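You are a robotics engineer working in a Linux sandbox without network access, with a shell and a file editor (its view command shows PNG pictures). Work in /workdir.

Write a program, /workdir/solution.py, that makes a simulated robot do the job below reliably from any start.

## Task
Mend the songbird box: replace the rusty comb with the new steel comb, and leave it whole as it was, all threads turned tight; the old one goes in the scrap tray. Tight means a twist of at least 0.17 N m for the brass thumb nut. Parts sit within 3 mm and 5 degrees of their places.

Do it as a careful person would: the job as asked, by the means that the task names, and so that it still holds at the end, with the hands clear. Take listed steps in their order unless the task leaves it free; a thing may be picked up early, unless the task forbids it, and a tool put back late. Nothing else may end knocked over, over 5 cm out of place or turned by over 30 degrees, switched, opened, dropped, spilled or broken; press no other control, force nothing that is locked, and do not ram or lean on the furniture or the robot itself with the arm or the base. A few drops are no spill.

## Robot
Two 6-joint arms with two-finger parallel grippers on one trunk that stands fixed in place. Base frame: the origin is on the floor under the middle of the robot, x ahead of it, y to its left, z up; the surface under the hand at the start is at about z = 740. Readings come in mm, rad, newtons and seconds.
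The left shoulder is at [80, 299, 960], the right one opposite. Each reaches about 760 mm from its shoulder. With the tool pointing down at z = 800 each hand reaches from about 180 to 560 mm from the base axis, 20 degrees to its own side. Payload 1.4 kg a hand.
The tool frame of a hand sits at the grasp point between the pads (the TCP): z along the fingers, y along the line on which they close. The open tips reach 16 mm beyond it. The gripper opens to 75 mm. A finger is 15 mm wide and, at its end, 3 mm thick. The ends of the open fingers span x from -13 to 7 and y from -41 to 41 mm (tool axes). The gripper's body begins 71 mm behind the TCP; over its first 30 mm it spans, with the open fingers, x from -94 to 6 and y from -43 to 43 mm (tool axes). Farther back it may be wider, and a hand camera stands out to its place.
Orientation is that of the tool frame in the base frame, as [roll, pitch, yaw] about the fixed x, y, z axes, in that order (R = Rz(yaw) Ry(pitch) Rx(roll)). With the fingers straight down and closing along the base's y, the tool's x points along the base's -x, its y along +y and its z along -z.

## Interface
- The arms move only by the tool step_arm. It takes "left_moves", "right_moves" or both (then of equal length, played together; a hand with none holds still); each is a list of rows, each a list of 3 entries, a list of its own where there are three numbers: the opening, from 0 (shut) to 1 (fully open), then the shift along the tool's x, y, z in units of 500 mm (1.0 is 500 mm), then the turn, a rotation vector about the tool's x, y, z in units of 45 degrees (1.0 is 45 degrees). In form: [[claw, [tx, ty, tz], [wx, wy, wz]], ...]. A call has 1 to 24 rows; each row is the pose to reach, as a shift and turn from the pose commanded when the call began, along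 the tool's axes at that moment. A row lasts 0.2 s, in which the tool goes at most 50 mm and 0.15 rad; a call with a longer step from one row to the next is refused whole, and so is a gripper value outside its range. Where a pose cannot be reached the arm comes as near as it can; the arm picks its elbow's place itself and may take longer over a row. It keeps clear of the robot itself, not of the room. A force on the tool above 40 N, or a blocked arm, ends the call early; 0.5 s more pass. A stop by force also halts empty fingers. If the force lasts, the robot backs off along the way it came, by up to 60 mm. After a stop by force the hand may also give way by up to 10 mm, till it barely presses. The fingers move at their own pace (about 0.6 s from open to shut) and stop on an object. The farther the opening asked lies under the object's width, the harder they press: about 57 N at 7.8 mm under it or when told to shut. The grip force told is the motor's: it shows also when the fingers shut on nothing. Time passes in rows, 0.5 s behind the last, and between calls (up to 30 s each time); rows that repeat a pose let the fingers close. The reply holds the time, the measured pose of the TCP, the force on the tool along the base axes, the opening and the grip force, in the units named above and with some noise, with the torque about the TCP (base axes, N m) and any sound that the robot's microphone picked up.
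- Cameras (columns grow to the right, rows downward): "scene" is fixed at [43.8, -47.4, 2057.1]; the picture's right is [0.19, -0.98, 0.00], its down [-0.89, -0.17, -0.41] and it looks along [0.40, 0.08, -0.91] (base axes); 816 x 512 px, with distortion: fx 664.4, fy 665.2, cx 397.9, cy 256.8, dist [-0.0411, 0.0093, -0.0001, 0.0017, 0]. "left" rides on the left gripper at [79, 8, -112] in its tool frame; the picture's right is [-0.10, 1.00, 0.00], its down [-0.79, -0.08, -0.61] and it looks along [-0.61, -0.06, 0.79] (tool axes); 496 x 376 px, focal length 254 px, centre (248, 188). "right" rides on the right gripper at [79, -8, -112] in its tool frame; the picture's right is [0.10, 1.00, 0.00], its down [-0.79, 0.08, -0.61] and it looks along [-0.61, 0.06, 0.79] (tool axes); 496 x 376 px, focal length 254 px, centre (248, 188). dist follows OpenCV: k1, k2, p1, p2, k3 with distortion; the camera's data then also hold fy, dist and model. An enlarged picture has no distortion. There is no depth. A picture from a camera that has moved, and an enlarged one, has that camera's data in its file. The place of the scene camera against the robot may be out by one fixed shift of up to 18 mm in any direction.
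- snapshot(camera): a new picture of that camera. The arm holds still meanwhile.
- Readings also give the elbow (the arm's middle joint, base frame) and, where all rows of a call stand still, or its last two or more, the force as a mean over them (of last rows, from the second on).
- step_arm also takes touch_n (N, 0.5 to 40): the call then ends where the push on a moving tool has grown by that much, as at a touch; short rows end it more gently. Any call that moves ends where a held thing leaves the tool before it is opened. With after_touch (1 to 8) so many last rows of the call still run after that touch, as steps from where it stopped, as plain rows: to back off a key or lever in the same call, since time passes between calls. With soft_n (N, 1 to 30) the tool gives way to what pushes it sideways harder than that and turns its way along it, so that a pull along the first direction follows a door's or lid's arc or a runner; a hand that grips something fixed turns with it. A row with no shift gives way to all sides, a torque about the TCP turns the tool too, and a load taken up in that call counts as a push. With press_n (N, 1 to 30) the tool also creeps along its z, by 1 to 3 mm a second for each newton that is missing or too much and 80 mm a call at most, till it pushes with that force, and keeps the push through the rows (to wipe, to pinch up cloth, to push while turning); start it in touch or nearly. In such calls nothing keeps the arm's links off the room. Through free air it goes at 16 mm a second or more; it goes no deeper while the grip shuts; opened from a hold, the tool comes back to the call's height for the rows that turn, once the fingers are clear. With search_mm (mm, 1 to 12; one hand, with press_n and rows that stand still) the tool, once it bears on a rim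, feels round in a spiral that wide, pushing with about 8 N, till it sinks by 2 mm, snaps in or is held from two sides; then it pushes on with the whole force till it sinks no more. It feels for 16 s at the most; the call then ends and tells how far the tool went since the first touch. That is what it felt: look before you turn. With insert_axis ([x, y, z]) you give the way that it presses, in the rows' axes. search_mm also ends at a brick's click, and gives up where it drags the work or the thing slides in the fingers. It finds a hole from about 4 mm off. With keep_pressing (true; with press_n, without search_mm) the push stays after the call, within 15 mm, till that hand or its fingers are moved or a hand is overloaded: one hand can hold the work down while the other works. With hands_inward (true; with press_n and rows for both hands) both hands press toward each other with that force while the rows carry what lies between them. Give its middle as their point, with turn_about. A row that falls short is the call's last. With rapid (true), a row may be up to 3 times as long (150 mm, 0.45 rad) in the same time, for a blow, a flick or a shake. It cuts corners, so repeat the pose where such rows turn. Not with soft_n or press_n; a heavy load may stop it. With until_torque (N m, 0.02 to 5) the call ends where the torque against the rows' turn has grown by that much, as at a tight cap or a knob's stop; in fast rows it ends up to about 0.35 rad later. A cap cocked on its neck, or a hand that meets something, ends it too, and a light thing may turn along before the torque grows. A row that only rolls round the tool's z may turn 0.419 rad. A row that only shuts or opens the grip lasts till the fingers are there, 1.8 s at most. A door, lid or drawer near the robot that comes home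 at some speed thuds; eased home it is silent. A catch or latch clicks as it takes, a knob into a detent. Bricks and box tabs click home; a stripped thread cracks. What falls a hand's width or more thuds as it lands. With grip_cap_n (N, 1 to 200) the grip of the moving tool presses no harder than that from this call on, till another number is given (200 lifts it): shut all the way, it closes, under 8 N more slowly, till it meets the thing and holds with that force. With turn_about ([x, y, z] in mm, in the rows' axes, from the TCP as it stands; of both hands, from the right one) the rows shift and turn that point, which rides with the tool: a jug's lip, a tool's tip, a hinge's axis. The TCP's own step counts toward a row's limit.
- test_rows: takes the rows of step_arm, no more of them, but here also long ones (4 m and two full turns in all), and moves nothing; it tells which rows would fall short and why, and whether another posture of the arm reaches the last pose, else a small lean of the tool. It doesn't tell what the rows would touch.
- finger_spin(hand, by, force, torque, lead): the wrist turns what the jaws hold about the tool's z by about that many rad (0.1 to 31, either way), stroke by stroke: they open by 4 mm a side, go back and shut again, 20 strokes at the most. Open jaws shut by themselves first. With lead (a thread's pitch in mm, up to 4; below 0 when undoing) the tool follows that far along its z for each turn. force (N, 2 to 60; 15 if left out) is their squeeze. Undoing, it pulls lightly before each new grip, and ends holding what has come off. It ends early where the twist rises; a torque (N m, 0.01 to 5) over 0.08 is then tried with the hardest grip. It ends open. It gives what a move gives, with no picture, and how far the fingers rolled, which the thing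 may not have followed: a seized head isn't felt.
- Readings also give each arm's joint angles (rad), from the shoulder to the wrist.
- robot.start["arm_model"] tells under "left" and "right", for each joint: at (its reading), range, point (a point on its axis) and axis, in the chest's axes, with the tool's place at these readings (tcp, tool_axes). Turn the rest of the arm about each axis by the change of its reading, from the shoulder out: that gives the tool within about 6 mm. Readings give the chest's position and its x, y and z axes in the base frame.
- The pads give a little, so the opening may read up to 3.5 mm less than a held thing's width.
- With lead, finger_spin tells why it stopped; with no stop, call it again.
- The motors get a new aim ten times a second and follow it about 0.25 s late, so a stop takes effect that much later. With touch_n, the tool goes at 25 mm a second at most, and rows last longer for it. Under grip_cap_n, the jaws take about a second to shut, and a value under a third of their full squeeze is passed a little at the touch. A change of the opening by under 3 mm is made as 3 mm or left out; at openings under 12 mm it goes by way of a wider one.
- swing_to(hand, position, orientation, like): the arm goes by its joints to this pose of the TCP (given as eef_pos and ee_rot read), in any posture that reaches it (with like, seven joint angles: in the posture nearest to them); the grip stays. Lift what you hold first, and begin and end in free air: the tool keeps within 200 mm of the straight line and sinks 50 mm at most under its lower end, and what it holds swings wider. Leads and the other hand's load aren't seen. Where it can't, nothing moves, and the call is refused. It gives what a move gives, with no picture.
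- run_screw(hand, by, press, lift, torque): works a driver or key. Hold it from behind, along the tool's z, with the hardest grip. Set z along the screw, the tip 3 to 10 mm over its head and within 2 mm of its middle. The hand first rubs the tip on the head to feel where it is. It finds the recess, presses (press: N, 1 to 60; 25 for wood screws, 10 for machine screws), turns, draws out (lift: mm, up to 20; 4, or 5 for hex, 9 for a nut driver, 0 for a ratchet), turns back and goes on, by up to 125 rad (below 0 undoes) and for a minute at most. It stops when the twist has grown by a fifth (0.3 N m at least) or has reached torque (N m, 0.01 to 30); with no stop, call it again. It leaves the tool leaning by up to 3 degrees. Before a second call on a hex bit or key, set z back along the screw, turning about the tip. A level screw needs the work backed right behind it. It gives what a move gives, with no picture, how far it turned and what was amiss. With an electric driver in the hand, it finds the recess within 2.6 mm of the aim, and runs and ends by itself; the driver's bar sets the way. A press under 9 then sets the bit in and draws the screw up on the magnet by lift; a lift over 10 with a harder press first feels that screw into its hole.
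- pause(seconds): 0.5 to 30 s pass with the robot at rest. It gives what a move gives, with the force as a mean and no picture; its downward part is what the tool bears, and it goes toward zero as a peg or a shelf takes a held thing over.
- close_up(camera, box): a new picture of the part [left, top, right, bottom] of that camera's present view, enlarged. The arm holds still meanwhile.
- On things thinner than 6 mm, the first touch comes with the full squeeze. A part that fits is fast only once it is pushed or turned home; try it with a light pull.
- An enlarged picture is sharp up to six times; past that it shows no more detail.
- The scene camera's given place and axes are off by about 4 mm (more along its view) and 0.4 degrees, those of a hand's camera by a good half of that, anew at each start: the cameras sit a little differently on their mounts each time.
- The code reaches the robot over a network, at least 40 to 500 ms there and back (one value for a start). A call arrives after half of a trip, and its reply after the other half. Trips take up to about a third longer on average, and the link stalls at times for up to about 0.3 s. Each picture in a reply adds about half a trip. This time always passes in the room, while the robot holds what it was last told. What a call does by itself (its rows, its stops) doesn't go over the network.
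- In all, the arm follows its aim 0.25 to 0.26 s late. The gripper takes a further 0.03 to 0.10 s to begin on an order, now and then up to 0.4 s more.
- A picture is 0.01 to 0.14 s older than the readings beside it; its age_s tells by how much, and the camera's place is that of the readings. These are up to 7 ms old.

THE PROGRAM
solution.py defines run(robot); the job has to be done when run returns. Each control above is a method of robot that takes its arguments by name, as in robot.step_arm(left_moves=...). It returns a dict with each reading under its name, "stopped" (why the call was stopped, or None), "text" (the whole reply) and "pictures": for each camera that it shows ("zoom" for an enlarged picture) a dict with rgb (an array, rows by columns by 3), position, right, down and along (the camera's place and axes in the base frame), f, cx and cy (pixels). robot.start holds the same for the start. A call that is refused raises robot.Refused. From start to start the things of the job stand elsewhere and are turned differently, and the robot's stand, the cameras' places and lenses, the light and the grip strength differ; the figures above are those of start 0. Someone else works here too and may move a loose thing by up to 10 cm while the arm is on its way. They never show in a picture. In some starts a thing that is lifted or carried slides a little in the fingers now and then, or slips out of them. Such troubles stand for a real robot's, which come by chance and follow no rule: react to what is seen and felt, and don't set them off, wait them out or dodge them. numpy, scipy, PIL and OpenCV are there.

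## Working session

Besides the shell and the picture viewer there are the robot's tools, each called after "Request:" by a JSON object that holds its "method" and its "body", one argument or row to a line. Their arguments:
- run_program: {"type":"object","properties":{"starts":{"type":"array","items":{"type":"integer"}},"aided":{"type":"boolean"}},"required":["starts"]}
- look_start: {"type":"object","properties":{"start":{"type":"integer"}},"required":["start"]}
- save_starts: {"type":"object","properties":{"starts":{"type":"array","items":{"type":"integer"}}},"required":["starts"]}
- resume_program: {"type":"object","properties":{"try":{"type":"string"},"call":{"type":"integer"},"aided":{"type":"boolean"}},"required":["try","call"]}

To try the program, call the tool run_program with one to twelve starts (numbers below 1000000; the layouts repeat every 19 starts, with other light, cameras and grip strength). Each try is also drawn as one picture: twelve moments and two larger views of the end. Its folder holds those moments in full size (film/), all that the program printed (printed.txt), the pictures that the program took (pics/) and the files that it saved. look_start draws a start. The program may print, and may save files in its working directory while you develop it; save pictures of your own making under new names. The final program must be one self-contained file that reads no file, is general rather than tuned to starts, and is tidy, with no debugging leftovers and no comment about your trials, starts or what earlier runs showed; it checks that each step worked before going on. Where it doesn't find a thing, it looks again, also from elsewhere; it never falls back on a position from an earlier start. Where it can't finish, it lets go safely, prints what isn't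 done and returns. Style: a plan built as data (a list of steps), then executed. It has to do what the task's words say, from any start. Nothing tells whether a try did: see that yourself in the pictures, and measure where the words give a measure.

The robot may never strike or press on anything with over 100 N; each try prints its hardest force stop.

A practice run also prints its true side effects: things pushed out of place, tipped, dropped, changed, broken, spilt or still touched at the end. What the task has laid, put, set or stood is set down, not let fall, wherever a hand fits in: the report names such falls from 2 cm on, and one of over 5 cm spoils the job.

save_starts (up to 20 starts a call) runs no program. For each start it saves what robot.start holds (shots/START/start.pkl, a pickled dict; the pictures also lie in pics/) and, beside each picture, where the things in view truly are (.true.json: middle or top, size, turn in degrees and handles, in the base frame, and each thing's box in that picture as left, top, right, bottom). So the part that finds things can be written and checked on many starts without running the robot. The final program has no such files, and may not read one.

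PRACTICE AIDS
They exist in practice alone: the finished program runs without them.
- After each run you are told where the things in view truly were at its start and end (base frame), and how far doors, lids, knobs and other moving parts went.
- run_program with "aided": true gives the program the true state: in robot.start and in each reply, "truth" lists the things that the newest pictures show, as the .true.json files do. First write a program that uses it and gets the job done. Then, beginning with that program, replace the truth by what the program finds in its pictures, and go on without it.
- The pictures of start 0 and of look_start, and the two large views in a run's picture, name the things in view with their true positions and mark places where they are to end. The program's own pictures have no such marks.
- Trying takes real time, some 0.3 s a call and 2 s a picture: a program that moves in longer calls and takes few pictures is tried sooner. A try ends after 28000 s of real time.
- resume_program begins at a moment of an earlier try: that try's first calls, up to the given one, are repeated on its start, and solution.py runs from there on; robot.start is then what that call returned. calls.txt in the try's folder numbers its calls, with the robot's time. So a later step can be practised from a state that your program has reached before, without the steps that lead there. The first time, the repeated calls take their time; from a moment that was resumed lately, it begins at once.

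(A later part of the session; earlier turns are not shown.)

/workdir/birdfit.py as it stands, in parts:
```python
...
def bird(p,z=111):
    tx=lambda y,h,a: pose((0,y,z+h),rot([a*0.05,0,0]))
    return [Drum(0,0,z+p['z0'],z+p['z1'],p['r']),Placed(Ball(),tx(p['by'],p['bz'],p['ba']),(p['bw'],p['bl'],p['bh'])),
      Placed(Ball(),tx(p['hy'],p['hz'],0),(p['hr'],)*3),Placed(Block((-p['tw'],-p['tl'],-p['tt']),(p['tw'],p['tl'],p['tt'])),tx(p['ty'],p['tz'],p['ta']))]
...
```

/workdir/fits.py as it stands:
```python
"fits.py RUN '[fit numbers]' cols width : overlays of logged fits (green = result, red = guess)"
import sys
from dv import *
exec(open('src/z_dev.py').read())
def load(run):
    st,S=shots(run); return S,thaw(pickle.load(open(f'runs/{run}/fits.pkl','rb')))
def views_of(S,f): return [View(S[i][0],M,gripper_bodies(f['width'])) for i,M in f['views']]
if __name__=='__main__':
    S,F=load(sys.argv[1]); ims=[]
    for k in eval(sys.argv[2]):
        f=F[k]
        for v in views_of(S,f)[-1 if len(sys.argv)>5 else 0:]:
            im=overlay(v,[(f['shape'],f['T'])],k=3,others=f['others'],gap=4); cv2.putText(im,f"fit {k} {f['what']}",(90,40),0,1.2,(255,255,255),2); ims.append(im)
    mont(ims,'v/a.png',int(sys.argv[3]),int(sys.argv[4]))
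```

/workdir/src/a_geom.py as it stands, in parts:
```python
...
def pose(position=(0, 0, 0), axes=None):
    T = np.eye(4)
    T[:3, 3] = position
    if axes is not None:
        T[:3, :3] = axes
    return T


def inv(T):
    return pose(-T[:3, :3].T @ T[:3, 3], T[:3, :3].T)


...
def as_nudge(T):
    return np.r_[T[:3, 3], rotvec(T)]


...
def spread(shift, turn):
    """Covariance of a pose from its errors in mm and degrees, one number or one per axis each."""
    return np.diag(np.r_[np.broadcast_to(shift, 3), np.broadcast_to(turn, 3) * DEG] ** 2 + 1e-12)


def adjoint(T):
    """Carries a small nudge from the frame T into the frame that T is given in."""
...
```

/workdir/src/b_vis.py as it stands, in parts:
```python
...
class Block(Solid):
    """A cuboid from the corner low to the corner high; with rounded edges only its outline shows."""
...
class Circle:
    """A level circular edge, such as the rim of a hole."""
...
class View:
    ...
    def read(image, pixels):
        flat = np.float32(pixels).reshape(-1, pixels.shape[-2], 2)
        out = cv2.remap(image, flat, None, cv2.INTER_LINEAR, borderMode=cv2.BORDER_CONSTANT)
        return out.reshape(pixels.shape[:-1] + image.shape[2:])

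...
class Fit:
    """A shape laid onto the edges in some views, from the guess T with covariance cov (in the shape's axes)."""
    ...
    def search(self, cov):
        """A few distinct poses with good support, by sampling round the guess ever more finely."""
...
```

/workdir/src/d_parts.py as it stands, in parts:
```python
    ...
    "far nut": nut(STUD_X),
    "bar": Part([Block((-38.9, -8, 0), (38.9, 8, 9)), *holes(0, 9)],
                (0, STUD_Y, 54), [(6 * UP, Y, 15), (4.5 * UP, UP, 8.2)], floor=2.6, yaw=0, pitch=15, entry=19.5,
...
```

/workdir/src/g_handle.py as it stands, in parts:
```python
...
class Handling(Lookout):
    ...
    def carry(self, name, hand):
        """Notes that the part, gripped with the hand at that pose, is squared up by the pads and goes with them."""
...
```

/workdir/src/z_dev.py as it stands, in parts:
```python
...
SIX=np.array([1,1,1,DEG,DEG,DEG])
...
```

View /workdir/v/a.png

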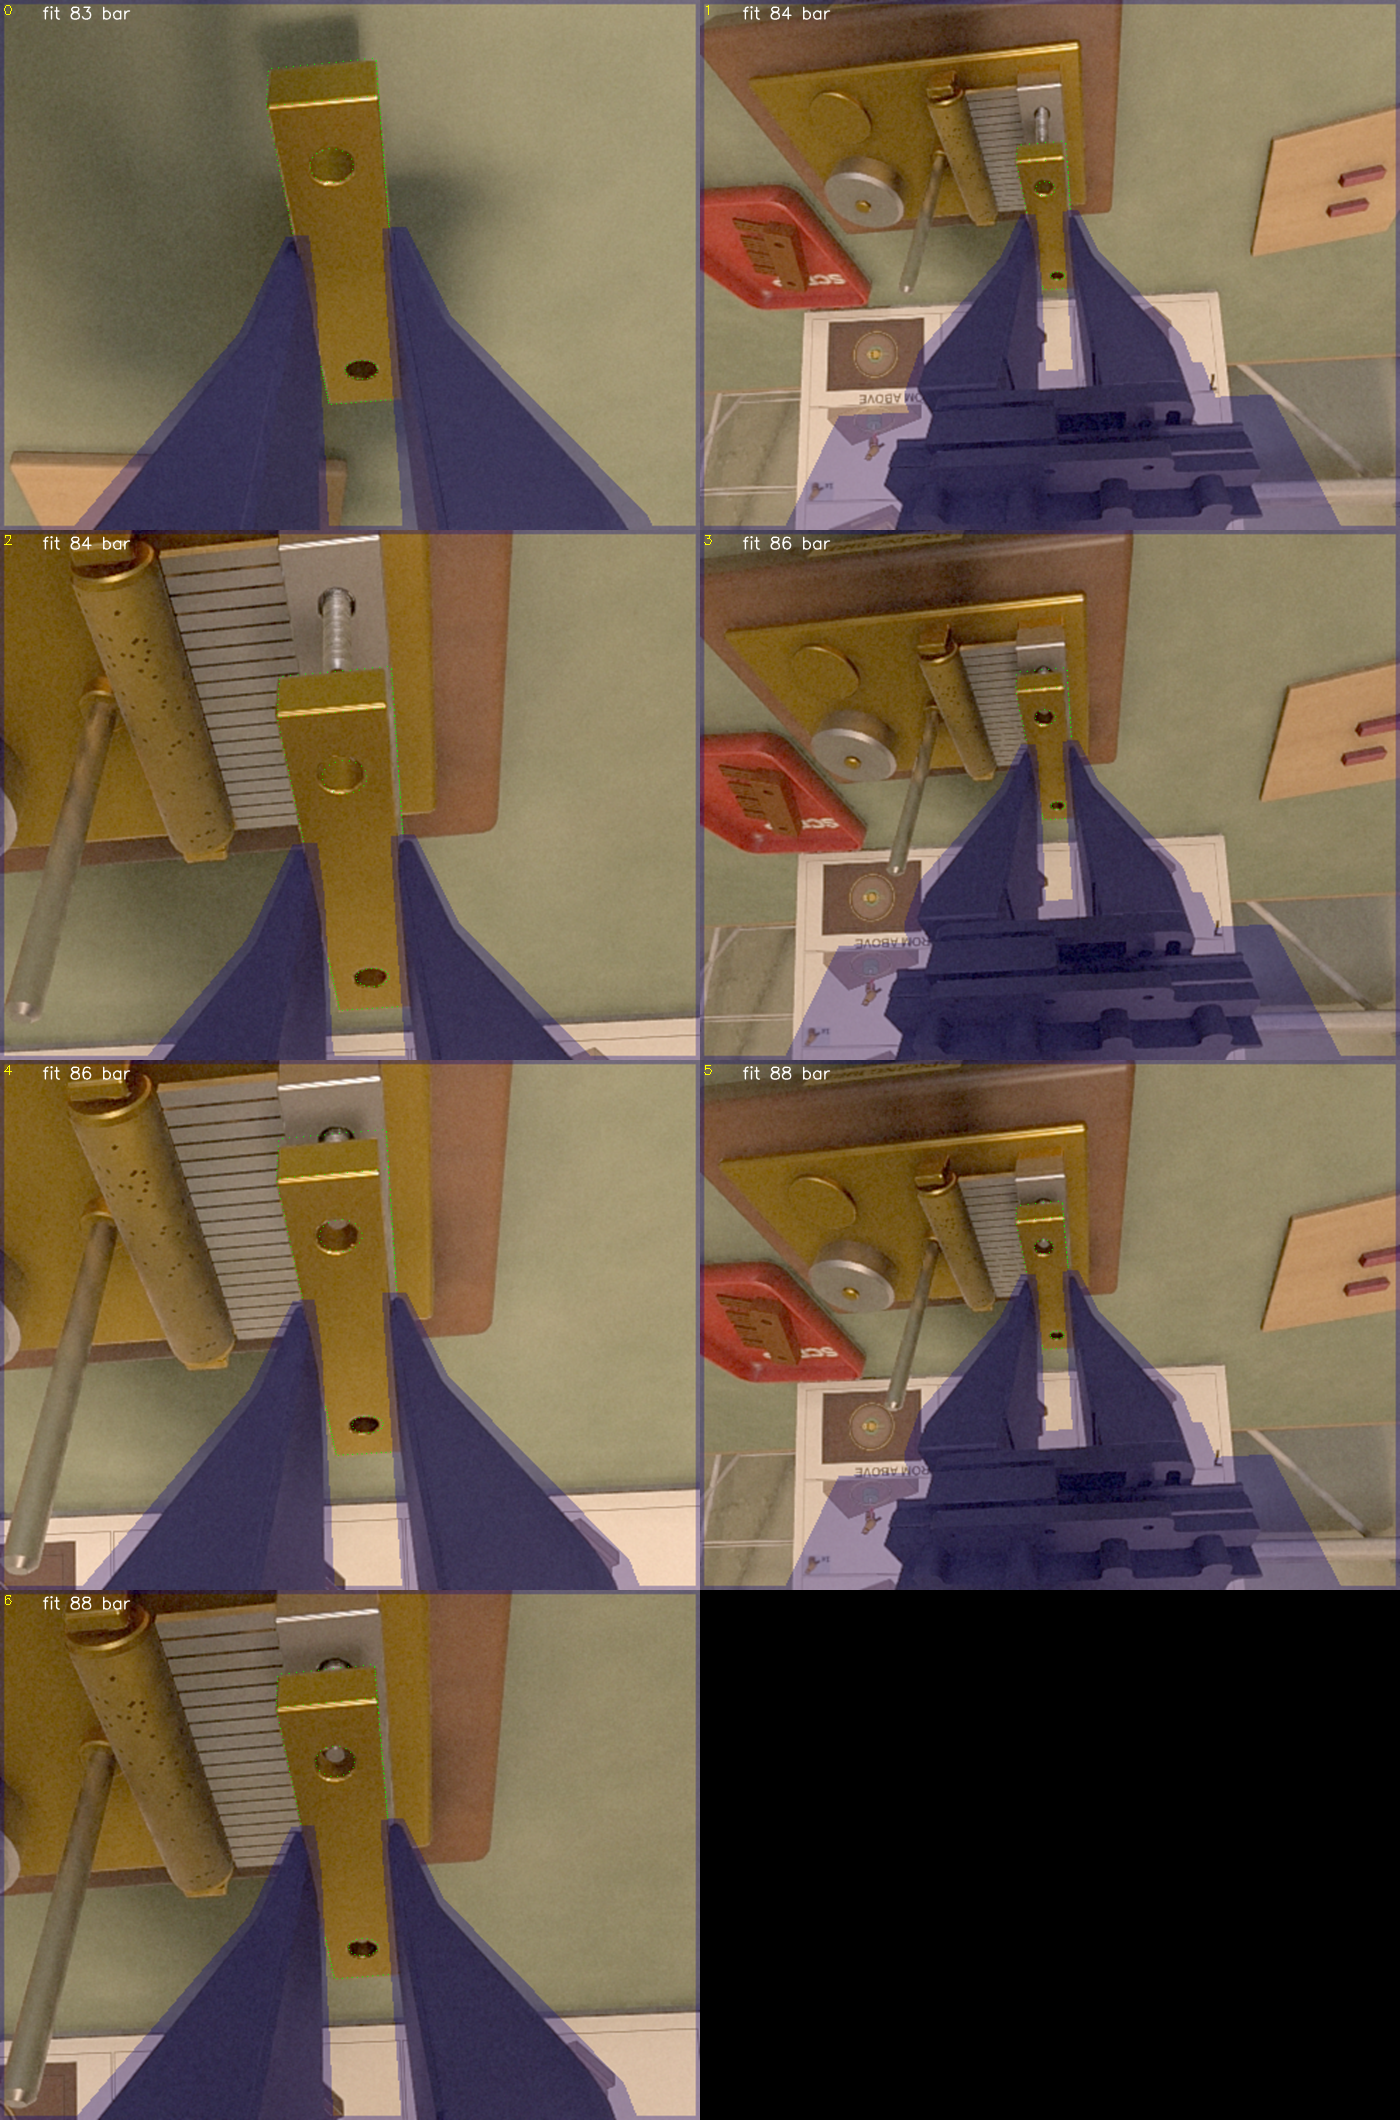

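```bash
cd /workdir && cat > t40.py <<'E'
"bias of the in-hand bar fit for several model sizes"
import sys,os,glob
os.environ['OMP_NUM_THREADS']=os.environ['OPENBLAS_NUM_THREADS']='1'
from fits import *
cv2.setNumThreads(1)
def bar(l,w,e,r): return [Block((-l,-w,e),(l,w,9-e)),*[Circle(x,0,z,r) for x in(-27,27) for z in(0,9)]]
M={'now':bar(38.9,8,0,3.3),'a':bar(38.8,7.8,0.15,3.3),'b':bar(38.7,7.7,0.25,3.3),'c':bar(38.8,7.8,0.15,3.15),'d':bar(38.6,7.85,0.15,3.2)}
def go(run):
    S,F=load(run); B=[f for f in F if f['what']=='bar' and len(f['views'])==1 and np.abs(f['T'][:3,3]).max()<25 and not f['others']]
    T=open(f'runs/{run}/dbg.txt').read(); ks=[int(k) for k in re.findall(r'inspect bar fit(\d+)',T)]
    if len(ks)<2: return []
    g=F[ks[0]]['guess']; out=[]
    for k in ks[:2]:
        v=views_of(S,F[k]); carry=adjoint(inv(g)@pose((0,0,10))); cov=carry@spread((3,1,3),(1.5,5,1.5))@carry.T
        row=[]
        for n,m in M.items():
            f=Fit(v,m,g,cov); d=as_nudge(inv(g)@f.T)/SIX; row.append([d[0],d[2],d[4],f.share])
        out.append(row)
    return out
if __name__=='__main__':
    import multiprocessing as mp
    with mp.Pool(2) as P: R=np.array([x for o in P.map(go,[d[5:] for d in sorted(glob.glob('runs/032_start*')+glob.glob('runs/030_start*')) if os.path.exists(d+'/fits.pkl')],1) for x in o])
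    for j,n in enumerate(M):
        for s,nm in((slice(0,None,2),'box'),(slice(1,None,2),'table')): print(n,nm,'median',np.median(R[s,j],0),'mad',np.median(np.abs(R[s,j]-np.median(R[s,j],0)),0)*1.48)
E
time python t40.py
```

```text
now box median [ 0.86 -0.34  0.34  0.7 ] mad [1.59 2.   0.97 0.05]
now table median [ 2.53 -1.92 -1.07  0.74] mad [1.   0.27 0.57 0.07]
a box median [-0.58  1.16  0.98  0.72] mad [0.65 0.61 0.4  0.04]
a table median [ 0.7  -0.01 -0.28  0.76] mad [1.01 0.38 0.75 0.07]
b box median [-1.49  2.06  1.31  0.7 ] mad [1.06 0.65 0.54 0.02]
b table median [-0.33  1.01  0.11  0.76] mad [0.89 0.36 0.73 0.06]
c box median [-0.2   1.03  0.98  0.71] mad [1.25 1.2  0.73 0.03]
c table median [ 0.71 -0.01 -0.05  0.76] mad [1.03 0.51 0.74 0.07]
d box median [0.07 0.66 0.51 0.7 ] mad [0.95 0.47 0.43 0.05]
d table median [ 0.95 -0.36 -0.64  0.75] mad [0.64 0.17 0.62 0.08]
real	0m7.229s
user	0m12.534s
sys	0m0.598s
```

```bash
cd /workdir && sed -i 's/"bar": Part(\[Block((-38.9, -8, 0), (38.9, 8, 9))/"bar": Part([Block((-38.6, -7.8, 0.1), (38.6, 7.8, 8.9))/' src/d_parts.py && grep -n '"bar"' src/d_parts.py; for s in 147 148; do echo "== $s"; awk '/== step 16 /,/== step 17 /' runs/032_start$s/dbg.txt | grep -vE "^#.* w=[0-9.]+ $" | cut -c1-140; done;  awk '/== step 15 /,/== step 16 /' runs/032_start148/dbg.txt | grep -vE "^#.* w=[0-9.]+ $" | cut -c1-140
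```

```text
142:    "bar": Part([Block((-38.6, -7.8, 0.1), (38.6, 7.8, 8.9)), *holes(0, 9)],
== 147
== step 16 at call 767 real 2622s cpu 378s: put the bird on
  sight bird fit150 pic[289] share=0.59 n=299 d=[ 0.95 -0.88 -0.39 -0.08 -0.04  0.27]
  sight bird fit151 pic[290] share=0.57 n=331 d=[ 0.01  0.23 -0.17 -0.02  0.03 -0.05]
    grain 0.021 of 2
  sight bird fit152 pic[292] share=0.54 n=349 d=[ 0.31 -0.14 -0.55  0.11  0.01  0.  ]
  inspect bird fit153 pic[293] share=0.61 n=223 d=[ 0.12 -0.35  0.12  0.22  0.02  0.41]
  inspect bird fit154 pic[294, 295] share=0.61 n=233 d=[0.06 0.13 0.12 0.09 0.03 0.26]
  sight box fit155 pic[294, 295] share=0.54 n=1346 d=[-1.73 -0.82 -0.04  0.11  0.16 -0.21]
  inspect bird fit156 pic[296, 297] share=0.56 n=264 d=[-0.35 -0.04 -0.09  0.04 -0.02 -1.07]
  sight box fit157 pic[296, 297] share=0.54 n=1251 d=[-0.05 -0.28  0.38 -0.02 -0.01  0.05]
    peck 0 0 [-0.52  0.33]
    height 9.5
    height 9.5
  inspect bird fit158 pic[298, 299] share=0.56 n=262 d=[0.11 0.25 0.07 0.18 0.01 0.52]
  sight box fit159 pic[298, 299] share=0.55 n=1279 d=[-0.48  0.5  -0.26  0.06  0.09  0.02]
    peck 0 0 [-0.79  0.58]
    height 9.8
    height 9.7
  inspect bird fit160 pic[300, 301] share=0.57 n=260 d=[0.05 0.17 0.05 0.11 0.   0.02]
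  sight box fit161 pic[300, 301] share=0.54 n=1287 d=[-0.05  0.14  0.13 -0.02  0.02  0.07]
    peck -1.2 0 [-1.26 -0.04]
    height 9.1
    height 9.1
  inspect bird fit162 pic[302, 303] share=0.60 n=256 d=[ 0.03  0.14  0.08  0.04 -0.03  0.03]
  sight box fit163 pic[302, 303] share=0.54 n=1305 d=[-0.1   0.49 -0.07  0.01  0.03  0.02]
    peck 1.2 0 [ 2.21 -0.6 ]
    height 11.0
    height 11.0
  inspect bird fit164 pic[304, 305] share=0.54 n=261 d=[-0.02  0.2   0.1   0.08  0.01 -0.07]
  sight box fit165 pic[304, 305] share=0.54 n=1250 d=[ 0.21 -0.58  0.28 -0.05 -0.05 -0.03]
    peck 0 -1.2 [-0.17 -1.54]
    height 10.4
    height 10.4
  inspect bird fit166 pic[306, 307] share=0.56 n=259 d=[ 0.01  0.05  0.04  0.11  0.02 -0.02]
  sight box fit167 pic[306, 307] share=0.54 n=1290 d=[-0.04  0.75 -0.26  0.02 -0.01  0.08]
    peck 0 1.2 [-1.39  2.48]
    height 2.9
#847 4r  t=1628 p=[528.2, 197.8, 867.0] F=[3.7, 1.2, 9.8] Tz=-0.1 w=17.6 heard: snap
  sight box fit168 pic[308, 309] share=0.62 n=1086 d=[-0.5  -0.44  0.14  0.05  0.   -0.06]
    gauge bird share 0.58 n 391 [ 0.98  0.42 -0.02 -0.4  -0.17  0.55]
== step 17 at call 852 real 2815s cpu 387s: put the dome on
== 148
== step 16 at call 846 real 2358s cpu 87s: put the bird on
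    grain 0.023 of 2
  sight bird fit130 pic[404] share=0.58 n=298 d=[-0.53 -0.05 -0.57  0.01  0.05  0.08]
    grain 0.023 of 3
  sight bird fit131 pic[407] share=0.59 n=337 d=[-0.16 -0.2  -0.03 -0.    0.04 -0.13]
    grain 0.031 of 3
  sight bird fit132 pic[410] share=0.56 n=349 d=[-0.27  0.04 -0.31  0.07  0.01  0.01]
    grain 0.024 of 2
  inspect bird fit133 pic[412] share=0.61 n=223 d=[ 0.13 -0.24  0.02  0.14  0.07  0.49]
    grain 0.026 of 3
    grain 0.029 of 3
  inspect bird fit134 pic[415, 418] share=0.60 n=228 d=[-0.12  0.08  0.08  0.03  0.03 -0.24]
  sight box fit135 pic[415, 418] share=0.57 n=1358 d=[ 0.12 -1.11  0.02 -0.09 -0.04 -0.06]
    grain 0.026 of 3
    grain 0.031 of 3
  inspect bird fit136 pic[421, 424] share=0.54 n=256 d=[-0.05  0.05 -0.05  0.12  0.01 -0.1 ]
  sight box fit137 pic[421, 424] share=0.57 n=1268 d=[-0.51 -0.5   0.24 -0.03  0.06 -0.1 ]
    peck 0 0 [-1.42 -0.4 ]
    height 9.0
    height 9.0
    grain 0.026 of 3
    grain 0.030 of 3
  inspect bird fit138 pic[427, 430] share=0.55 n=255 d=[-0.1   0.03 -0.03  0.06  0.   -0.2 ]
  sight box fit139 pic[427, 430] share=0.58 n=1262 d=[ 0.03  0.19 -0.28  0.07  0.05 -0.05]
    peck 0 0 [ 0.3  -0.38]
    height 9.2
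    height 9.2
    grain 0.027 of 3
    grain 0.028 of 3
  inspect bird fit140 pic[433, 436] share=0.55 n=258 d=[ 0.07 -0.05 -0.09  0.21 -0.03  0.12]
  sight box fit141 pic[433, 436] share=0.58 n=1279 d=[-0.54  0.72 -1.32  0.06  0.12  0.05]
    peck -1.2 0 [-1.18 -0.65]
    height 9.9
    height 9.9
    grain 0.026 of 3
    grain 0.029 of 3
  inspect bird fit142 pic[439, 442] share=0.56 n=251 d=[ 0.01 -0.02 -0.02  0.21  0.02 -0.01]
  sight box fit143 pic[439, 442] share=0.56 n=1311 d=[ 0.54  0.54  0.96 -0.01 -0.01  0.12]
    peck 1.2 0 [1.22 0.01]
    height 8.7
    height 8.9
    grain 0.026 of 3
    grain 0.029 of 3
  inspect bird fit144 pic[445, 448] share=0.54 n=254 d=[-0.07 -0.04  0.    0.15  0.   -0.07]
  sight box fit145 pic[445, 448] share=0.57 n=1290 d=[-0.04 -0.26  0.01  0.03  0.02 -0.02]
    peck 0 -1.2 [-0.48 -1.37]
    height 9.2
    height 9.1
    grain 0.026 of 3
    grain 0.030 of 3
  inspect bird fit146 pic[451, 454] share=0.56 n=256 d=[ 0.11 -0.03 -0.1   0.14  0.02  0.3 ]
  sight box fit147 pic[451, 454] share=0.57 n=1313 d=[ 0.09  0.54 -0.02 -0.04  0.04  0.04]
    peck 0 1.2 [-0.02  0.81]
    height 3.6
#954 4r  t=1472 p=[532.0, 195.5, 867.0] F=[1.0, 1.6, 11.4] Tz=-0.07 w=17.7 heard: snap
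    grain 0.026 of 3
    grain 0.024 of 3
  sight box fit148 pic[457, 460] share=0.67 n=1121 d=[ 0.43  0.05  0.42 -0.04 -0.08  0.04]
    gauge bird share 0.56 n 400 [ 0.38  0.79 -0.19  0.18 -0.27  1.6 ]
== step 17 at call 963 real 2611s cpu 94s: put the dome on
== step 15 at call 738 real 2096s cpu 82s: put the cover on
    grain 0.023 of 2
  sight cover fit117 pic[364] share=0.69 n=545 d=[-0.1   0.46  1.54 -0.22  0.08  0.09]
    grain 0.026 of 2
  sight cover fit118 pic[366] share=0.67 n=628 d=[ 0.14  0.93  0.1  -0.11 -0.02  0.01]
    grain 0.024 of 3
  sight cover fit119 pic[369] share=0.66 n=662 d=[-0.03 -0.41  0.12 -0.14 -0.02 -0.01]
    grain 0.025 of 3
  inspect cover fit120 pic[372] share=0.70 n=643 d=[-0.45 -0.34  0.38 -0.06 -0.05 -0.16]
    grain 0.025 of 3
  sight box fit121 pic[375] share=0.57 n=263 d=[-0.    1.3  -0.09  0.02  0.    0.1 ]
    grain 0.028 of 3
  sight box fit122 pic[378] share=0.67 n=143 d=[-0.19  0.61 -0.79  0.11  0.03  0.01]
    grain 0.024 of 3
  inspect cover fit123 pic[381] share=0.69 n=642 d=[-0.1   0.01 -0.15  0.01  0.13 -0.02]
    grain 0.024 of 3
  inspect cover fit124 pic[384] share=0.69 n=642 d=[ 0.14 -0.05  0.17 -0.04 -0.15 -0.03]
    peck 0 0 [-0.86 -0.47]
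    height 33.0
    height 32.8
    grain 0.025 of 3
  inspect cover fit125 pic[387] share=0.67 n=642 d=[-0.02  0.07 -0.04 -0.   -0.01 -0.06]
    peck 0 0 [-0.28 -0.01]
    height 22.7
    height 10.3
    height 6.6
    height 6.5
    grain 0.025 of 3
  inspect cover fit126 pic[390] share=0.68 n=643 d=[ 0.27 -0.06  0.08 -0.01 -0.19  0.02]
    peck -1.2 0 [-1.15 -0.31]
    height 23.2
    height 13.7
    height 6.7
    height 5.9
    grain 0.025 of 3
  inspect cover fit127 pic[393] share=0.68 n=643 d=[ 0.    0.06 -0.01  0.04 -0.01 -0.  ]
    peck 1.2 0 [ 2.17 -0.39]
    height 21.4
    height 9.7
    height 6.8
    height 6.6
    grain 0.024 of 3
  inspect cover fit128 pic[396] share=0.68 n=644 d=[ 0.13  0.08  0.    0.09 -0.11  0.05]
    peck 0 -1.2 [ 0.98 -1.86]
    height 22.6
    height 9.8
    height 0.5
  lower [] -> 0.11928724639415123
    grain 0.023 of 3
    grain 0.029 of 3
  sight box fit129 pic[399, 402] share=0.57 n=54 d=[ 0.01  1.25  0.06  0.01 -0.    0.01]
    gauge cover share 0.61 n 1654 [ 0.43 -0.99 -0.03 -0.13  0.21 -0.05]
== step 16 at call 846 real 2358s cpu 87s: put the bird on
```

```bash
cd /workdir && cat > t41.py <<'E'
"pecks: estimated offset and whether the part went on"
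import glob,re,sys,numpy as np
import matplotlib; matplotlib.use('Agg'); import matplotlib.pyplot as plt
N={11:'comb',12:'bar',13:'far',14:'near',15:'cover',16:'bird',17:'dome'}; D={k:[] for k in N}; ok={11:2.8,12:2.8,13:7.5,14:7.5,15:2.8,16:6,17:2.8}
for f in sorted(sum([glob.glob(f'runs/{r}_start*/dbg.txt') for r in sys.argv[1:]],[])):
    step=None; cur=None
    for l in open(f):
        if l.startswith('== step'): step=int(l.split()[2].split('r')[0])
        m=re.match(r'\s+peck \S+ \S+ \[(.*)\]',l)
        if m: cur=[*map(float,m[1].split()),99]; D[step].append(cur)
        m=re.match(r'\s+height (\S+)',l)
        if m and cur: cur[2]=float(m[1])
fig,ax=plt.subplots(2,4,figsize=(16,8))
for a,k in zip(ax.ravel(),N):
    d=np.array(D[k]); g=d[:,2]<=ok[k]; a.scatter(*d[g,:2].T,c='g'); a.scatter(*d[~g,:2].T,c='r',marker='x'); a.set_title(f'{N[k]} {g.sum()}/{len(g)}'); a.set_xlim(-3,3); a.set_ylim(-3,3); a.grid()
plt.savefig('v/a.png',dpi=70)
E
python t41.py 030 032
```

```text
Traceback (most recent call last):
  File "/workdir/t41.py", line 3, in <module>
    import matplotlib; matplotlib.use('Agg'); import matplotlib.pyplot as plt
    ^^^^^^^^^^^^^^^^^
ModuleNotFoundError: No module named 'matplotlib'
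```

View /workdir/v/a.png

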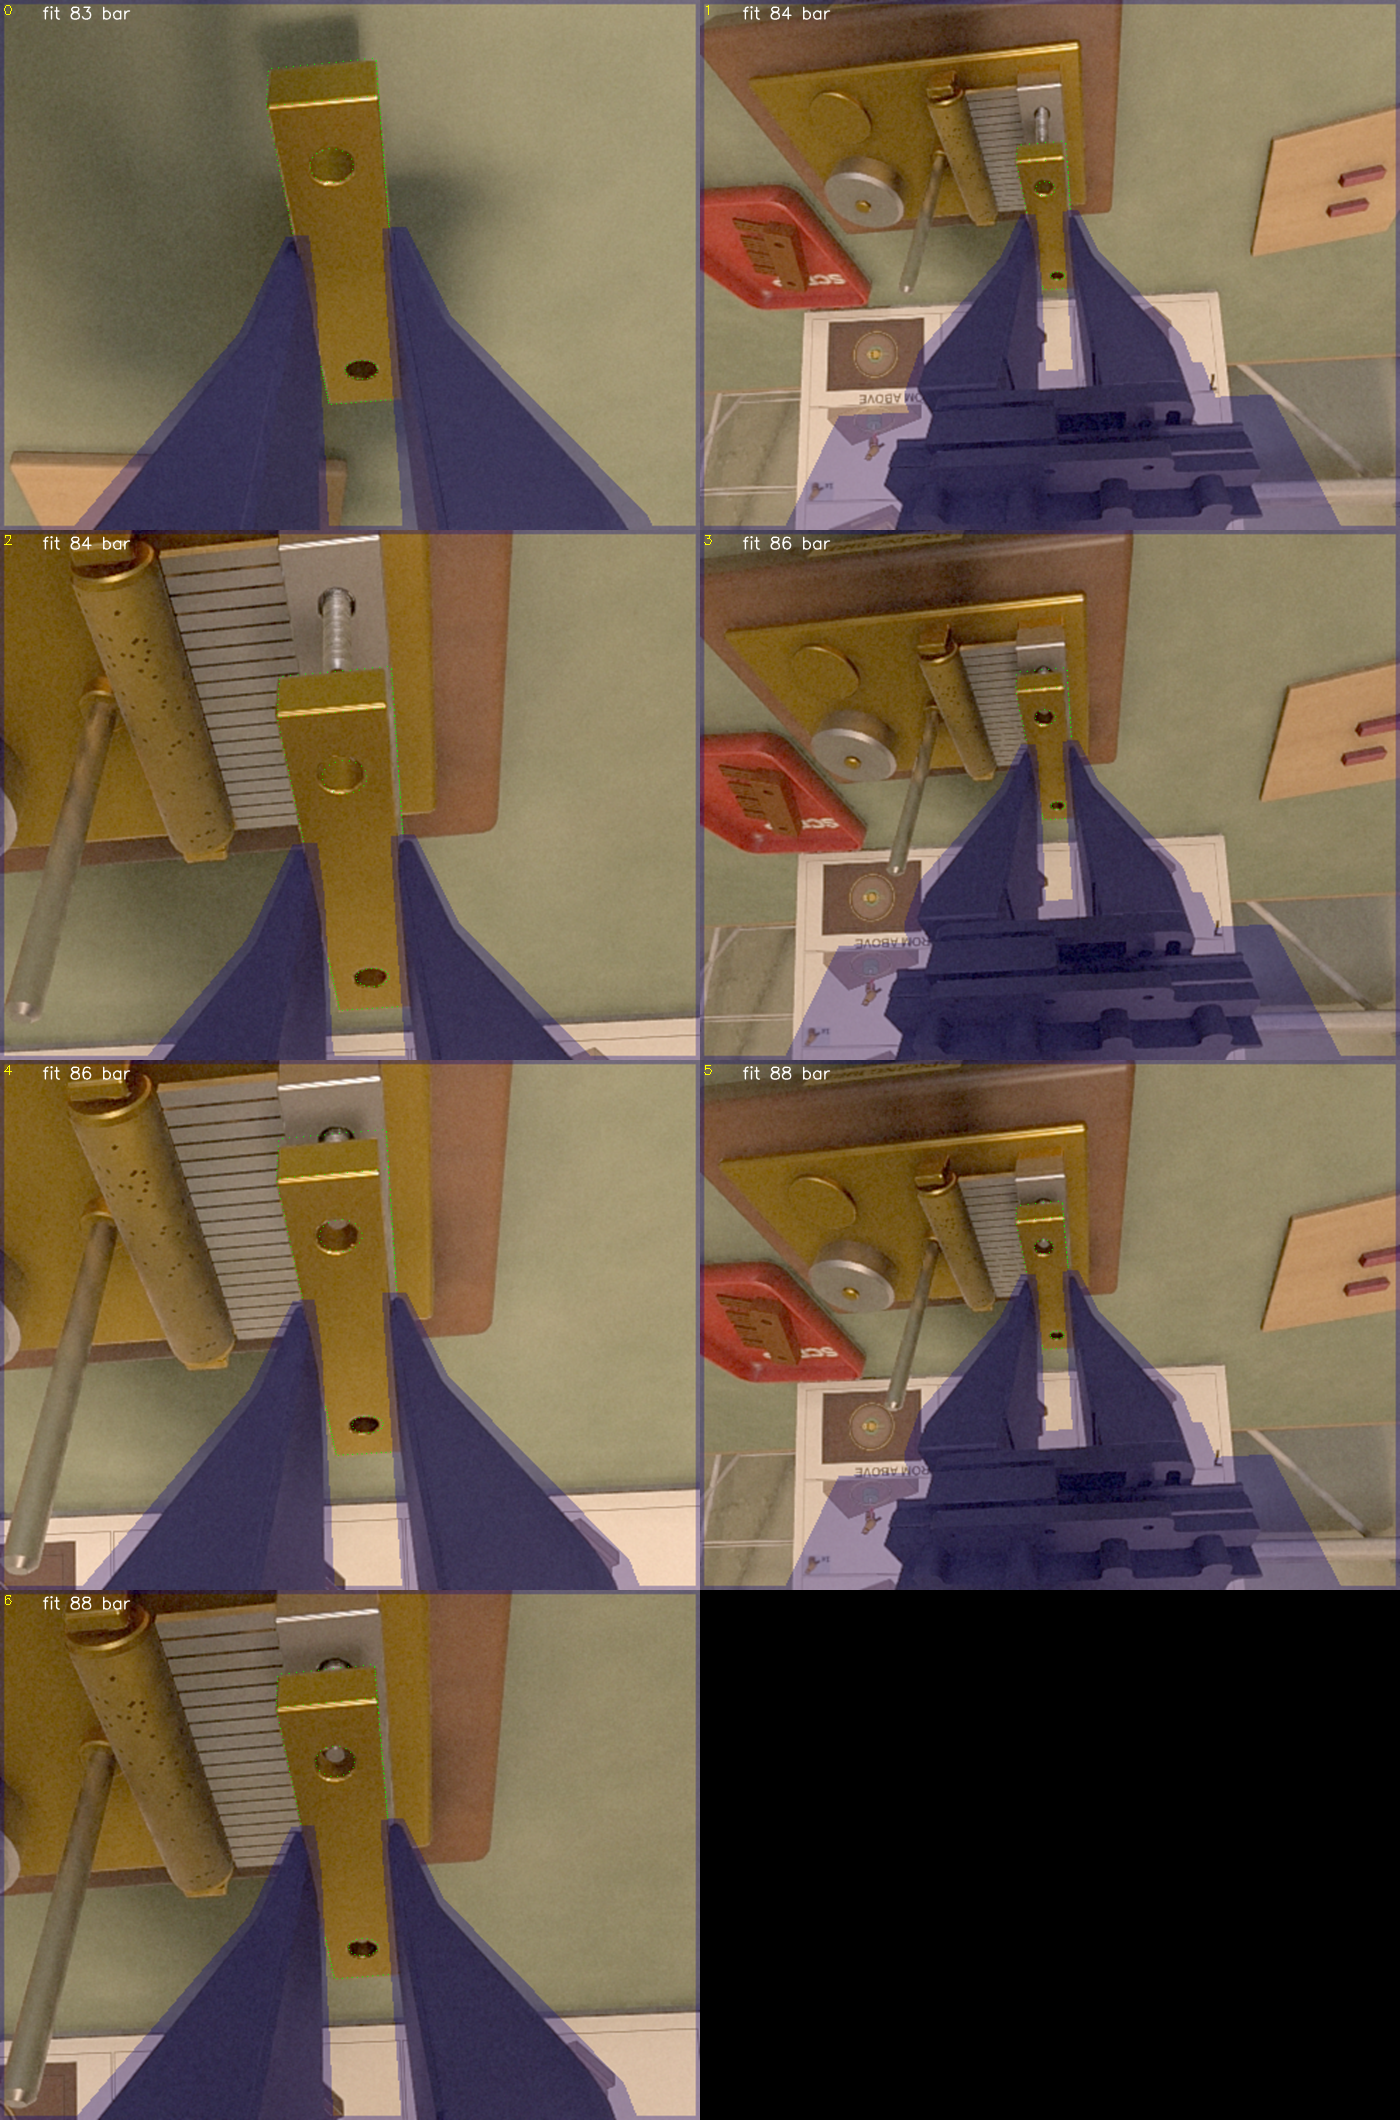

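```bash
cd /workdir && python - <<'E'
s=open('t41.py').read().split('\n'); s=[l for l in s if 'matplotlib' not in l]; s=s[:s.index('fig,ax=plt.subplots(2,4,figsize=(16,8))')]
s.append('''for k in N:
    d=np.array(D[k]); g=d[:,2]<=ok[k]; print(N[k],g.sum(),'of',len(g),'mean ok',d[g,:2].mean(0).round(2),'sd',d[g,:2].std(0).round(2),'\\n   failed',' '.join(f'({x:.1f},{y:.1f}|{h:.0f})' for x,y,h in d[~g]))''')
open('t41.py','w').write('\n'.join(s))
E
python t41.py 030 032; echo; awk '/== step 14 /,/== step 15 /' runs/032_start143/dbg.txt | grep -v "guess\|grain" | cut -c1-190 | head -90
```

```text
comb 16 of 17 mean ok [-0.26 -0.01] sd [0.44 0.37] 
   failed (0.4,0.2|32)
bar 16 of 35 mean ok [0.03 0.12] sd [0.77 0.39] 
   failed (0.3,-0.3|17) (-0.2,-0.3|16) (-1.4,-0.3|16) (-0.6,0.4|18) (-0.7,-0.0|21) (-1.2,0.1|17) (-0.5,-0.2|17) (0.7,0.2|16) (-0.7,-0.4|16) (1.3,-0.2|17) (0.1,-1.2|16) (-0.4,1.3|16) (0.0,-0.1|17) (0.1,-0.2|17) (-0.6,0.2|18) (-1.0,0.6|17) (-1.2,0.4|17) (-1.7,0.1|17) (-3.8,1.1|6)
far 16 of 16 mean ok [-0.12 -0.03] sd [0.64 0.4 ] 
   failed 
near 16 of 16 mean ok [-0.16  0.03] sd [0.66 0.49] 
   failed 
cover 16 of 30 mean ok [-0.11 -0.15] sd [0.6  0.86] 
   failed (-2.1,0.5|7) (0.6,-0.4|6) (-1.8,0.7|6) (1.3,-0.5|7) (0.9,-1.6|6) (0.5,1.1|6) (-0.1,-0.1|7) (-2.3,0.0|32) (2.0,0.5|6) (-1.5,0.5|6) (-0.9,-0.5|33) (-0.3,-0.0|6) (-1.1,-0.3|6) (2.2,-0.4|7)
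bird 16 of 41 mean ok [-0.13  0.38] sd [0.55 0.85] 
   failed (0.3,0.4|8) (-0.0,0.2|8) (-0.2,-0.5|8) (1.3,-0.6|9) (-0.2,-1.3|10) (0.2,0.0|8) (-0.2,1.1|8) (-1.7,-0.0|8) (0.8,0.5|9) (-0.1,-1.4|10) (0.0,-0.7|8) (-0.3,-0.3|8) (-1.9,0.7|10) (0.9,-0.4|9) (0.0,-0.8|9) (-0.5,0.3|10) (-0.8,0.6|10) (-1.3,-0.0|9) (2.2,-0.6|11) (-0.2,-1.5|10) (-1.4,-0.4|9) (0.3,-0.4|9) (-1.2,-0.7|10) (1.2,0.0|9) (-0.5,-1.4|9)
dome 16 of 23 mean ok [-0.09  0.07] sd [0.54 0.35] 
   failed (-0.9,0.8|3) (1.0,-0.6|6) (-0.1,0.5|6) (-0.2,-0.1|6) (0.2,-0.4|6) (1.4,0.1|6) (-0.4,0.3|6)

== step 14 at call 572 real 1798s cpu 119s: turn the near nut on tight
#573 20r  t=1003 p=[467.2, 388.3, 807.6] F=[-0.5, 0.5, 0.1] Tz=-0.01 w=37.0 
  sight near nut fit108 pic[219] share=0.72 n=327 d=[-0.28 -0.38  1.04  0.07  0.01 -0.  ]
#575 5r  t=1005 p=[464.4, 389.8, 778.3] F=[1.3, -0.6, 2.2] Tz=0.02 w=37.0 
  sight near nut fit109 pic[220] share=0.75 n=360 d=[-1.11 -0.28  0.19  0.04  0.08  0.02]
#577 5r  t=1007 p=[464.9, 390.7, 760.2] F=[-1.1, -0.3, 0.9] Tz=-0.02 w=37.0 
  sight near nut fit110 pic[222] share=0.79 n=368 d=[-0.05  0.22 -0.02  0.    0.09  0.  ]
#580 2r  t=1009 p=[464.8, 390.4, 759.9] F=[-1.8, -0.3, 0.9] Tz=0.02 w=37.0 
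#581 2r  t=1010 p=[467.2, 390.5, 759.6] F=[-2.4, -0.8, 1.3] Tz=-0.01 w=37.0 
#582 3r  t=1012 p=[467.7, 390.7, 759.8] F=[-2.2, -0.6, 0.4] Tz=0.03 w=23.0 
#583 6r  t=1013 p=[464.8, 390.5, 768.2] F=[4.3, 0.9, -2.0] Tz=-0.02 w=23.0 
#584 3r  t=1015 p=[463.5, 389.7, 779.2] F=[0.7, -0.6, -1.6] Tz=-0.01 w=0.0 stopped in row 3 (left hand): the held thing left the tool; the commanded pose is now the measured one
#585 3r  t=1016 p=[463.5, 389.7, 779.0] F=[-0.1, 0.2, 0.4] Tz=-0.01 w=0.0 
!! TROUBLE turn the near nut on tight the near nut slipped out of the fingers
== step 14r585 at call 585 real 1821s cpu 119s: recover
#586 2r  t=1018 p=[463.5, 389.7, 779.0] F=[-0.1, -0.1, -0.5] Tz=-0.02 w=0.0 
#587 3r  t=1019 p=[463.5, 389.7, 778.9] F=[0.0, -0.0, -0.1] Tz=0.01 w=28.0 
#588 9r  t=1022 p=[462.1, 388.3, 835.3] F=[-1.2, -0.4, -0.7] Tz=0.0 w=28.0 
#589 13r  t=1025 p=[362.3, 382.7, 961.8] F=[2.6, 0.3, 1.7] Tz=0.02 w=0.0 
#597 11r  t=1042 p=[433.4, 399.3, 830.1] F=[2.5, 0.7, 0.0] Tz=0.01 w=0.0 
  sight near nut fit111 pic[230] share=0.66 n=193 d=[-0.26 -0.31  0.94 -0.04 -0.11 -0.01]
#599 8r  t=1047 p=[455.5, 390.8, 807.9] F=[-2.4, -0.0, 0.5] Tz=-0.04 w=36.0 
  sight near nut fit112 pic[231] share=0.71 n=333 d=[ 0.54 -2.15  0.51  0.03 -0.02  0.05]
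#601 5r  t=1049 p=[455.8, 389.1, 778.1] F=[-0.3, 0.4, 0.2] Tz=-0.01 w=36.0 
  sight near nut fit113 pic[232] share=0.71 n=359 d=[-0.09  0.01 -0.    0.05 -0.01  0.  ]
#603 5r  t=1051 p=[454.7, 387.9, 761.3] F=[-1.2, 0.3, 0.9] Tz=0.01 w=36.0 
  sight near nut fit114 pic[234] share=0.77 n=367 d=[-0.24  0.17 -0.1   0.07 -0.01  0.  ]
#606 2r  t=1053 p=[455.1, 387.3, 760.4] F=[1.3, 1.4, 1.4] Tz=-0.08 w=36.0 
#607 2r  t=1054 p=[454.0, 388.1, 758.2] F=[-1.7, 0.6, -0.2] Tz=0.0 w=36.0 
#608 3r  t=1056 p=[453.2, 387.9, 757.9] F=[-2.4, -0.4, 0.6] Tz=-0.01 w=23.8 
#609 6r  t=1058 p=[450.9, 387.6, 766.4] F=[0.2, 0.2, -1.8] Tz=0.01 w=23.8 
#610 3r  t=1059 p=[451.4, 387.6, 779.5] F=[-0.1, 0.0, -1.3] Tz=-0.01 w=23.8 
  inspect near nut fit115 pic[235] share=0.75 n=220 d=[ 0.1   0.01 -0.05  0.05 -0.09 -0.  ]
#612 20r  t=1062 p=[460.7, 356.9, 878.2] F=[0.1, 0.2, -0.2] Tz=0.0 w=0.0 heard: thud | stopped in row 6 (left hand): the held thing left the tool; the commanded pose is now the measured one
#613 3r  t=1063 p=[460.7, 356.9, 878.1] F=[-0.3, 0.2, -0.1] Tz=0.04 w=0.0 
!! TROUBLE turn the near nut on tight the near nut slipped out of the fingers
== step 14r613 at call 613 real 1888s cpu 135s: recover
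#614 2r  t=1064 p=[460.9, 357.2, 878.1] F=[0.1, 0.1, 0.9] Tz=0.01 w=0.0 
#615 3r  t=1066 p=[461.1, 357.2, 878.0] F=[0.4, -0.1, 0.1] Tz=0.0 w=28.0 
#616 9r  t=1068 p=[461.0, 357.6, 933.6] F=[0.2, 0.1, -1.4] Tz=0.0 w=28.0 
#617 14r  t=1072 p=[359.3, 357.5, 960.8] F=[2.6, -0.3, 1.3] Tz=0.02 w=0.0 
#625 11r  t=1090 p=[430.6, 386.1, 827.7] F=[-0.8, -0.4, 1.2] Tz=0.02 w=0.0 
  sight near nut fit116 pic[243] share=0.74 n=194 d=[-0.6   0.05  1.22 -0.03 -0.08 -0.01]
#627 8r  t=1095 p=[452.5, 377.2, 807.6] F=[-5.2, -0.3, 0.2] Tz=-0.04 w=36.0 
  sight near nut fit117 pic[244] share=0.72 n=334 d=[ 1.07 -2.73  0.41 -0.01 -0.02  0.05]
#629 5r  t=1097 p=[455.0, 375.0, 778.0] F=[0.6, 0.9, 0.5] Tz=-0.01 w=36.0 
  sight near nut fit118 pic[246] share=0.70 n=360 d=[-0.2   0.16 -0.13  0.1  -0.01 -0.  ]
#632 5r  t=1099 p=[453.6, 373.7, 761.9] F=[0.1, 0.1, 1.1] Tz=-0.01 w=36.0 
  sight near nut fit119 pic[248] share=0.79 n=367 d=[ 0.07 -0.24  0.02  0.08 -0.02 -0.  ]
#635 2r  t=1101 p=[453.5, 373.9, 760.8] F=[0.3, -0.4, 1.6] Tz=0.0 w=36.0 
#636 2r  t=1102 p=[453.4, 374.2, 758.7] F=[0.9, 0.2, 0.1] Tz=-0.03 w=36.0 
#637 3r  t=1104 p=[454.1, 374.7, 758.6] F=[-0.3, 0.1, 1.1] Tz=-0.01 w=23.8 
#638 6r  t=1106 p=[451.6, 373.9, 765.3] F=[1.3, 0.9, -2.3] Tz=0.03 w=23.8 
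#639 4r  t=1107 p=[451.2, 374.1, 774.2] F=[-0.3, 0.0, -2.4] Tz=0.01 w=23.8 
#640 2r  t=1108 p=[451.4, 374.4, 779.3] F=[-0.5, -0.7, -1.4] Tz=0.04 w=23.8 
  inspect near nut fit120 pic[249] share=0.73 n=219 d=[ 0.73  0.23  0.01 -0.1  -0.15 -0.  ]
#642 20r  t=1111 p=[453.3, 367.7, 873.9] F=[-0.5, -0.5, -0.8] Tz=-0.01 w=0.0 stopped in row 4 (left hand): the held thing left the tool; the commanded pose is now the measured one
#643 3r  t=1112 p=[453.3, 367.7, 874.0] F=[-0.4, 0.1, -0.1] Tz=0.01 w=0.0 
!! TROUBLE turn the near nut on tight the near nut slipped out of the fingers
== step 14r643 at call 643 real 1954s cpu 151s: recover
#644 2r  t=1113 p=[453.3, 367.7, 874.0] F=[0.0, 0.2, -0.6] Tz=0.01 w=0.0 
#645 3r  t=1115 p=[453.3, 367.9, 874.0] F=[0.1, 0.3, 0.2] Tz=-0.02 w=28.0 
#646 9r  t=1117 p=[454.4, 367.5, 931.1] F=[0.1, 0.0, -0.3] Tz=-0.01 w=28.0 
#647 13r  t=1121 p=[351.0, 365.4, 959.5] F=[3.4, 0.0, 1.5] Tz=0.02 w=0.0 
#655 11r  t=1140 p=[437.0, 420.1, 825.8] F=[0.8, 0.6, 1.0] Tz=0.05 w=0.0 
  sight near nut fit121 pic[257] share=0.56 n=302 d=[ 0.48 -0.21 -0.76  0.03 -0.11 -0.  ]
#657 13r  t=1146 p=[453.4, 410.7, 798.2] F=[2.5, 1.6, -1.8] Tz=0.02 w=36.0 
  sight near nut fit122 pic[258] share=0.57 n=465 d=[-0.92 -2.47 -0.63  0.   -0.36 -0.13]
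#659 4r  t=1148 p=[454.6, 408.2, 770.4] F=[0.3, 0.5, 0.9] Tz=-0.01 w=36.0 
  sight near nut fit123 pic[259] share=0.51 n=523 d=[-0.34 -0.2   0.45  0.03 -0.04 -0.01]
#661 4r  t=1150 p=[454.3, 408.1, 755.5] F=[-0.2, -0.5, 0.8] Tz=-0.04 w=36.0 
  sight near nut fit124 pic[260] share=0.50 n=493 d=[-0.03 -0.1  -0.16 -0.02 -0.05  0.  ]
#663 3r  t=1152 p=[455.3, 408.7, 755.2] F=[-0.6, -0.1, 1.3] Tz=-0.06 w=23.5 
#664 5r  t=1154 p=[453.8, 409.0, 762.9] F=[1.5, 0.8, -2.4] Tz=0.01 w=23.5 
#665 3r  t=1155 p=[453.6, 409.3, 777.1] F=[1.6, 0.7, -1.9] Tz=0.01 w=23.5 
  inspect near nut fit125 pic[261] share=0.59 n=378 d=[ 0.04 -0.11 -0.26 -0.27 -0.29  0.  ]
  parking -> (347,367,754,87|96) hand 72 2.5s
#667 24r  t=1164 p=[349.3, 369.3, 871.9] F=[-1.7, -1.4, 0.1] Tz=-0.06 w=23.5 
#668 4r  t=1165 p=[347.0, 368.8, 785.2] F=[-0.9, -2.9, 2.3] Tz=0.05 w=23.5 
  inspect near nut fit126 pic[262] share=0.65 n=383 d=[-0.54  0.15  0.17  0.03  0.2  -0.  ]
#670 3r  t=1167 p=[346.6, 369.8, 769.4] F=[0.0, -1.3, 1.0] Tz=0.03 w=23.5 
#671 6r  t=1169 p=[346.8, 368.6, 763.6] F=[-2.2, -0.7, 5.2] Tz=-0.03 w=23.5 
  lower [] -> 2.5812363747685367
#672 3r  t=1170 p=[346.7, 368.0, 764.2] F=[1.9, 1.6, -0.4] Tz=0.0 w=23.5 
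#673 3r  t=1172 p=[346.5, 368.4, 764.2] F=[0.4, 0.3, 0.7] Tz=-0.01 w=34.5 
#674 5r  t=1174 p=[345.9, 367.7, 790.6] F=[0.1, 0.2, -1.0] Tz=-0.02 w=34.5 
#675 19r  t=1178 p=[283.7, 361.4, 984.3] F=[2.0, 1.2, 1.8] Tz=0.03 w=0.0 
#683 10r  t=1196 p=[326.0, 369.9, 837.5] F=[0.4, 0.4, 1.2] Tz=0.04 w=0.0 
  sight near nut fit127 pic[270] share=0.69 n=253 d=[-0.22 -0.71 -1.58  0.07 -0.91 -0.  ]
#685 18r  t=1203 p=[341.4, 357.5, 814.9] F=[0.5, 0.0, 0.6] Tz=-0.02 w=36.0 
```

```bash
cd /workdir && python - <<'E'
import glob,re,numpy as np
np.set_printoptions(precision=2,suppress=True)
for n in ('bird','cover','dome','bar','steel comb'):
    R=[[float(m[1])]+[float(x) for x in m[2].split()] for f in glob.glob('runs/03[02]_start*/dbg.txt')+glob.glob('runs/026_start*/dbg.txt') for m in re.finditer(rf'gauge {n} share (\S+) n \d+ \[(.*)\]',open(f).read()) if float(m[1])>0.4]
    R=np.array(R); print(n,len(R),'median',np.median(R,0),'sd',1.48*np.median(np.abs(R-np.median(R,0)),0))
R=np.array([[float(x) for x in m[1].split()] for f in glob.glob('runs/03[02]_start*/dbg.txt') for m in [re.search(r'inspect bird.* d=\[(.*)\]',open(f).read())] if m]); print('first inspect bird',np.median(R,0),R.std(0))
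E
python fits.py 032_start147 "[156,157]" 2 800
```

```text
bird 27 median [ 0.6   1.16  0.21  0.19 -0.43 -0.27  1.16] sd [0.06 0.53 0.43 0.27 0.1  0.25 0.44]
cover 28 median [ 0.57 -0.44 -0.24  0.31 -0.17  0.07  0.14] sd [0.06 0.81 0.74 0.38 0.07 0.2  0.28]
dome 30 median [ 0.63 -0.7  -0.07  1.07 -0.01 -0.1   0.  ] sd [0.08 0.27 0.59 0.41 0.11 0.18 0.  ]
bar 29 median [ 0.66  0.1  -0.22 -0.68  0.   -0.5  -0.37] sd [0.07 0.77 0.62 1.21 0.15 0.34 0.28]
steel comb 28 median [ 0.72 -0.45 -0.28 -0.26 -0.74 -0.43  0.01] sd [0.07 0.39 0.2  0.38 0.14 0.11 0.13]
first inspect bird [-0.02  0.01 -0.11 -0.18 -0.09 -0.29] [0.21 0.37 0.23 0.64 0.78 0.35]
```

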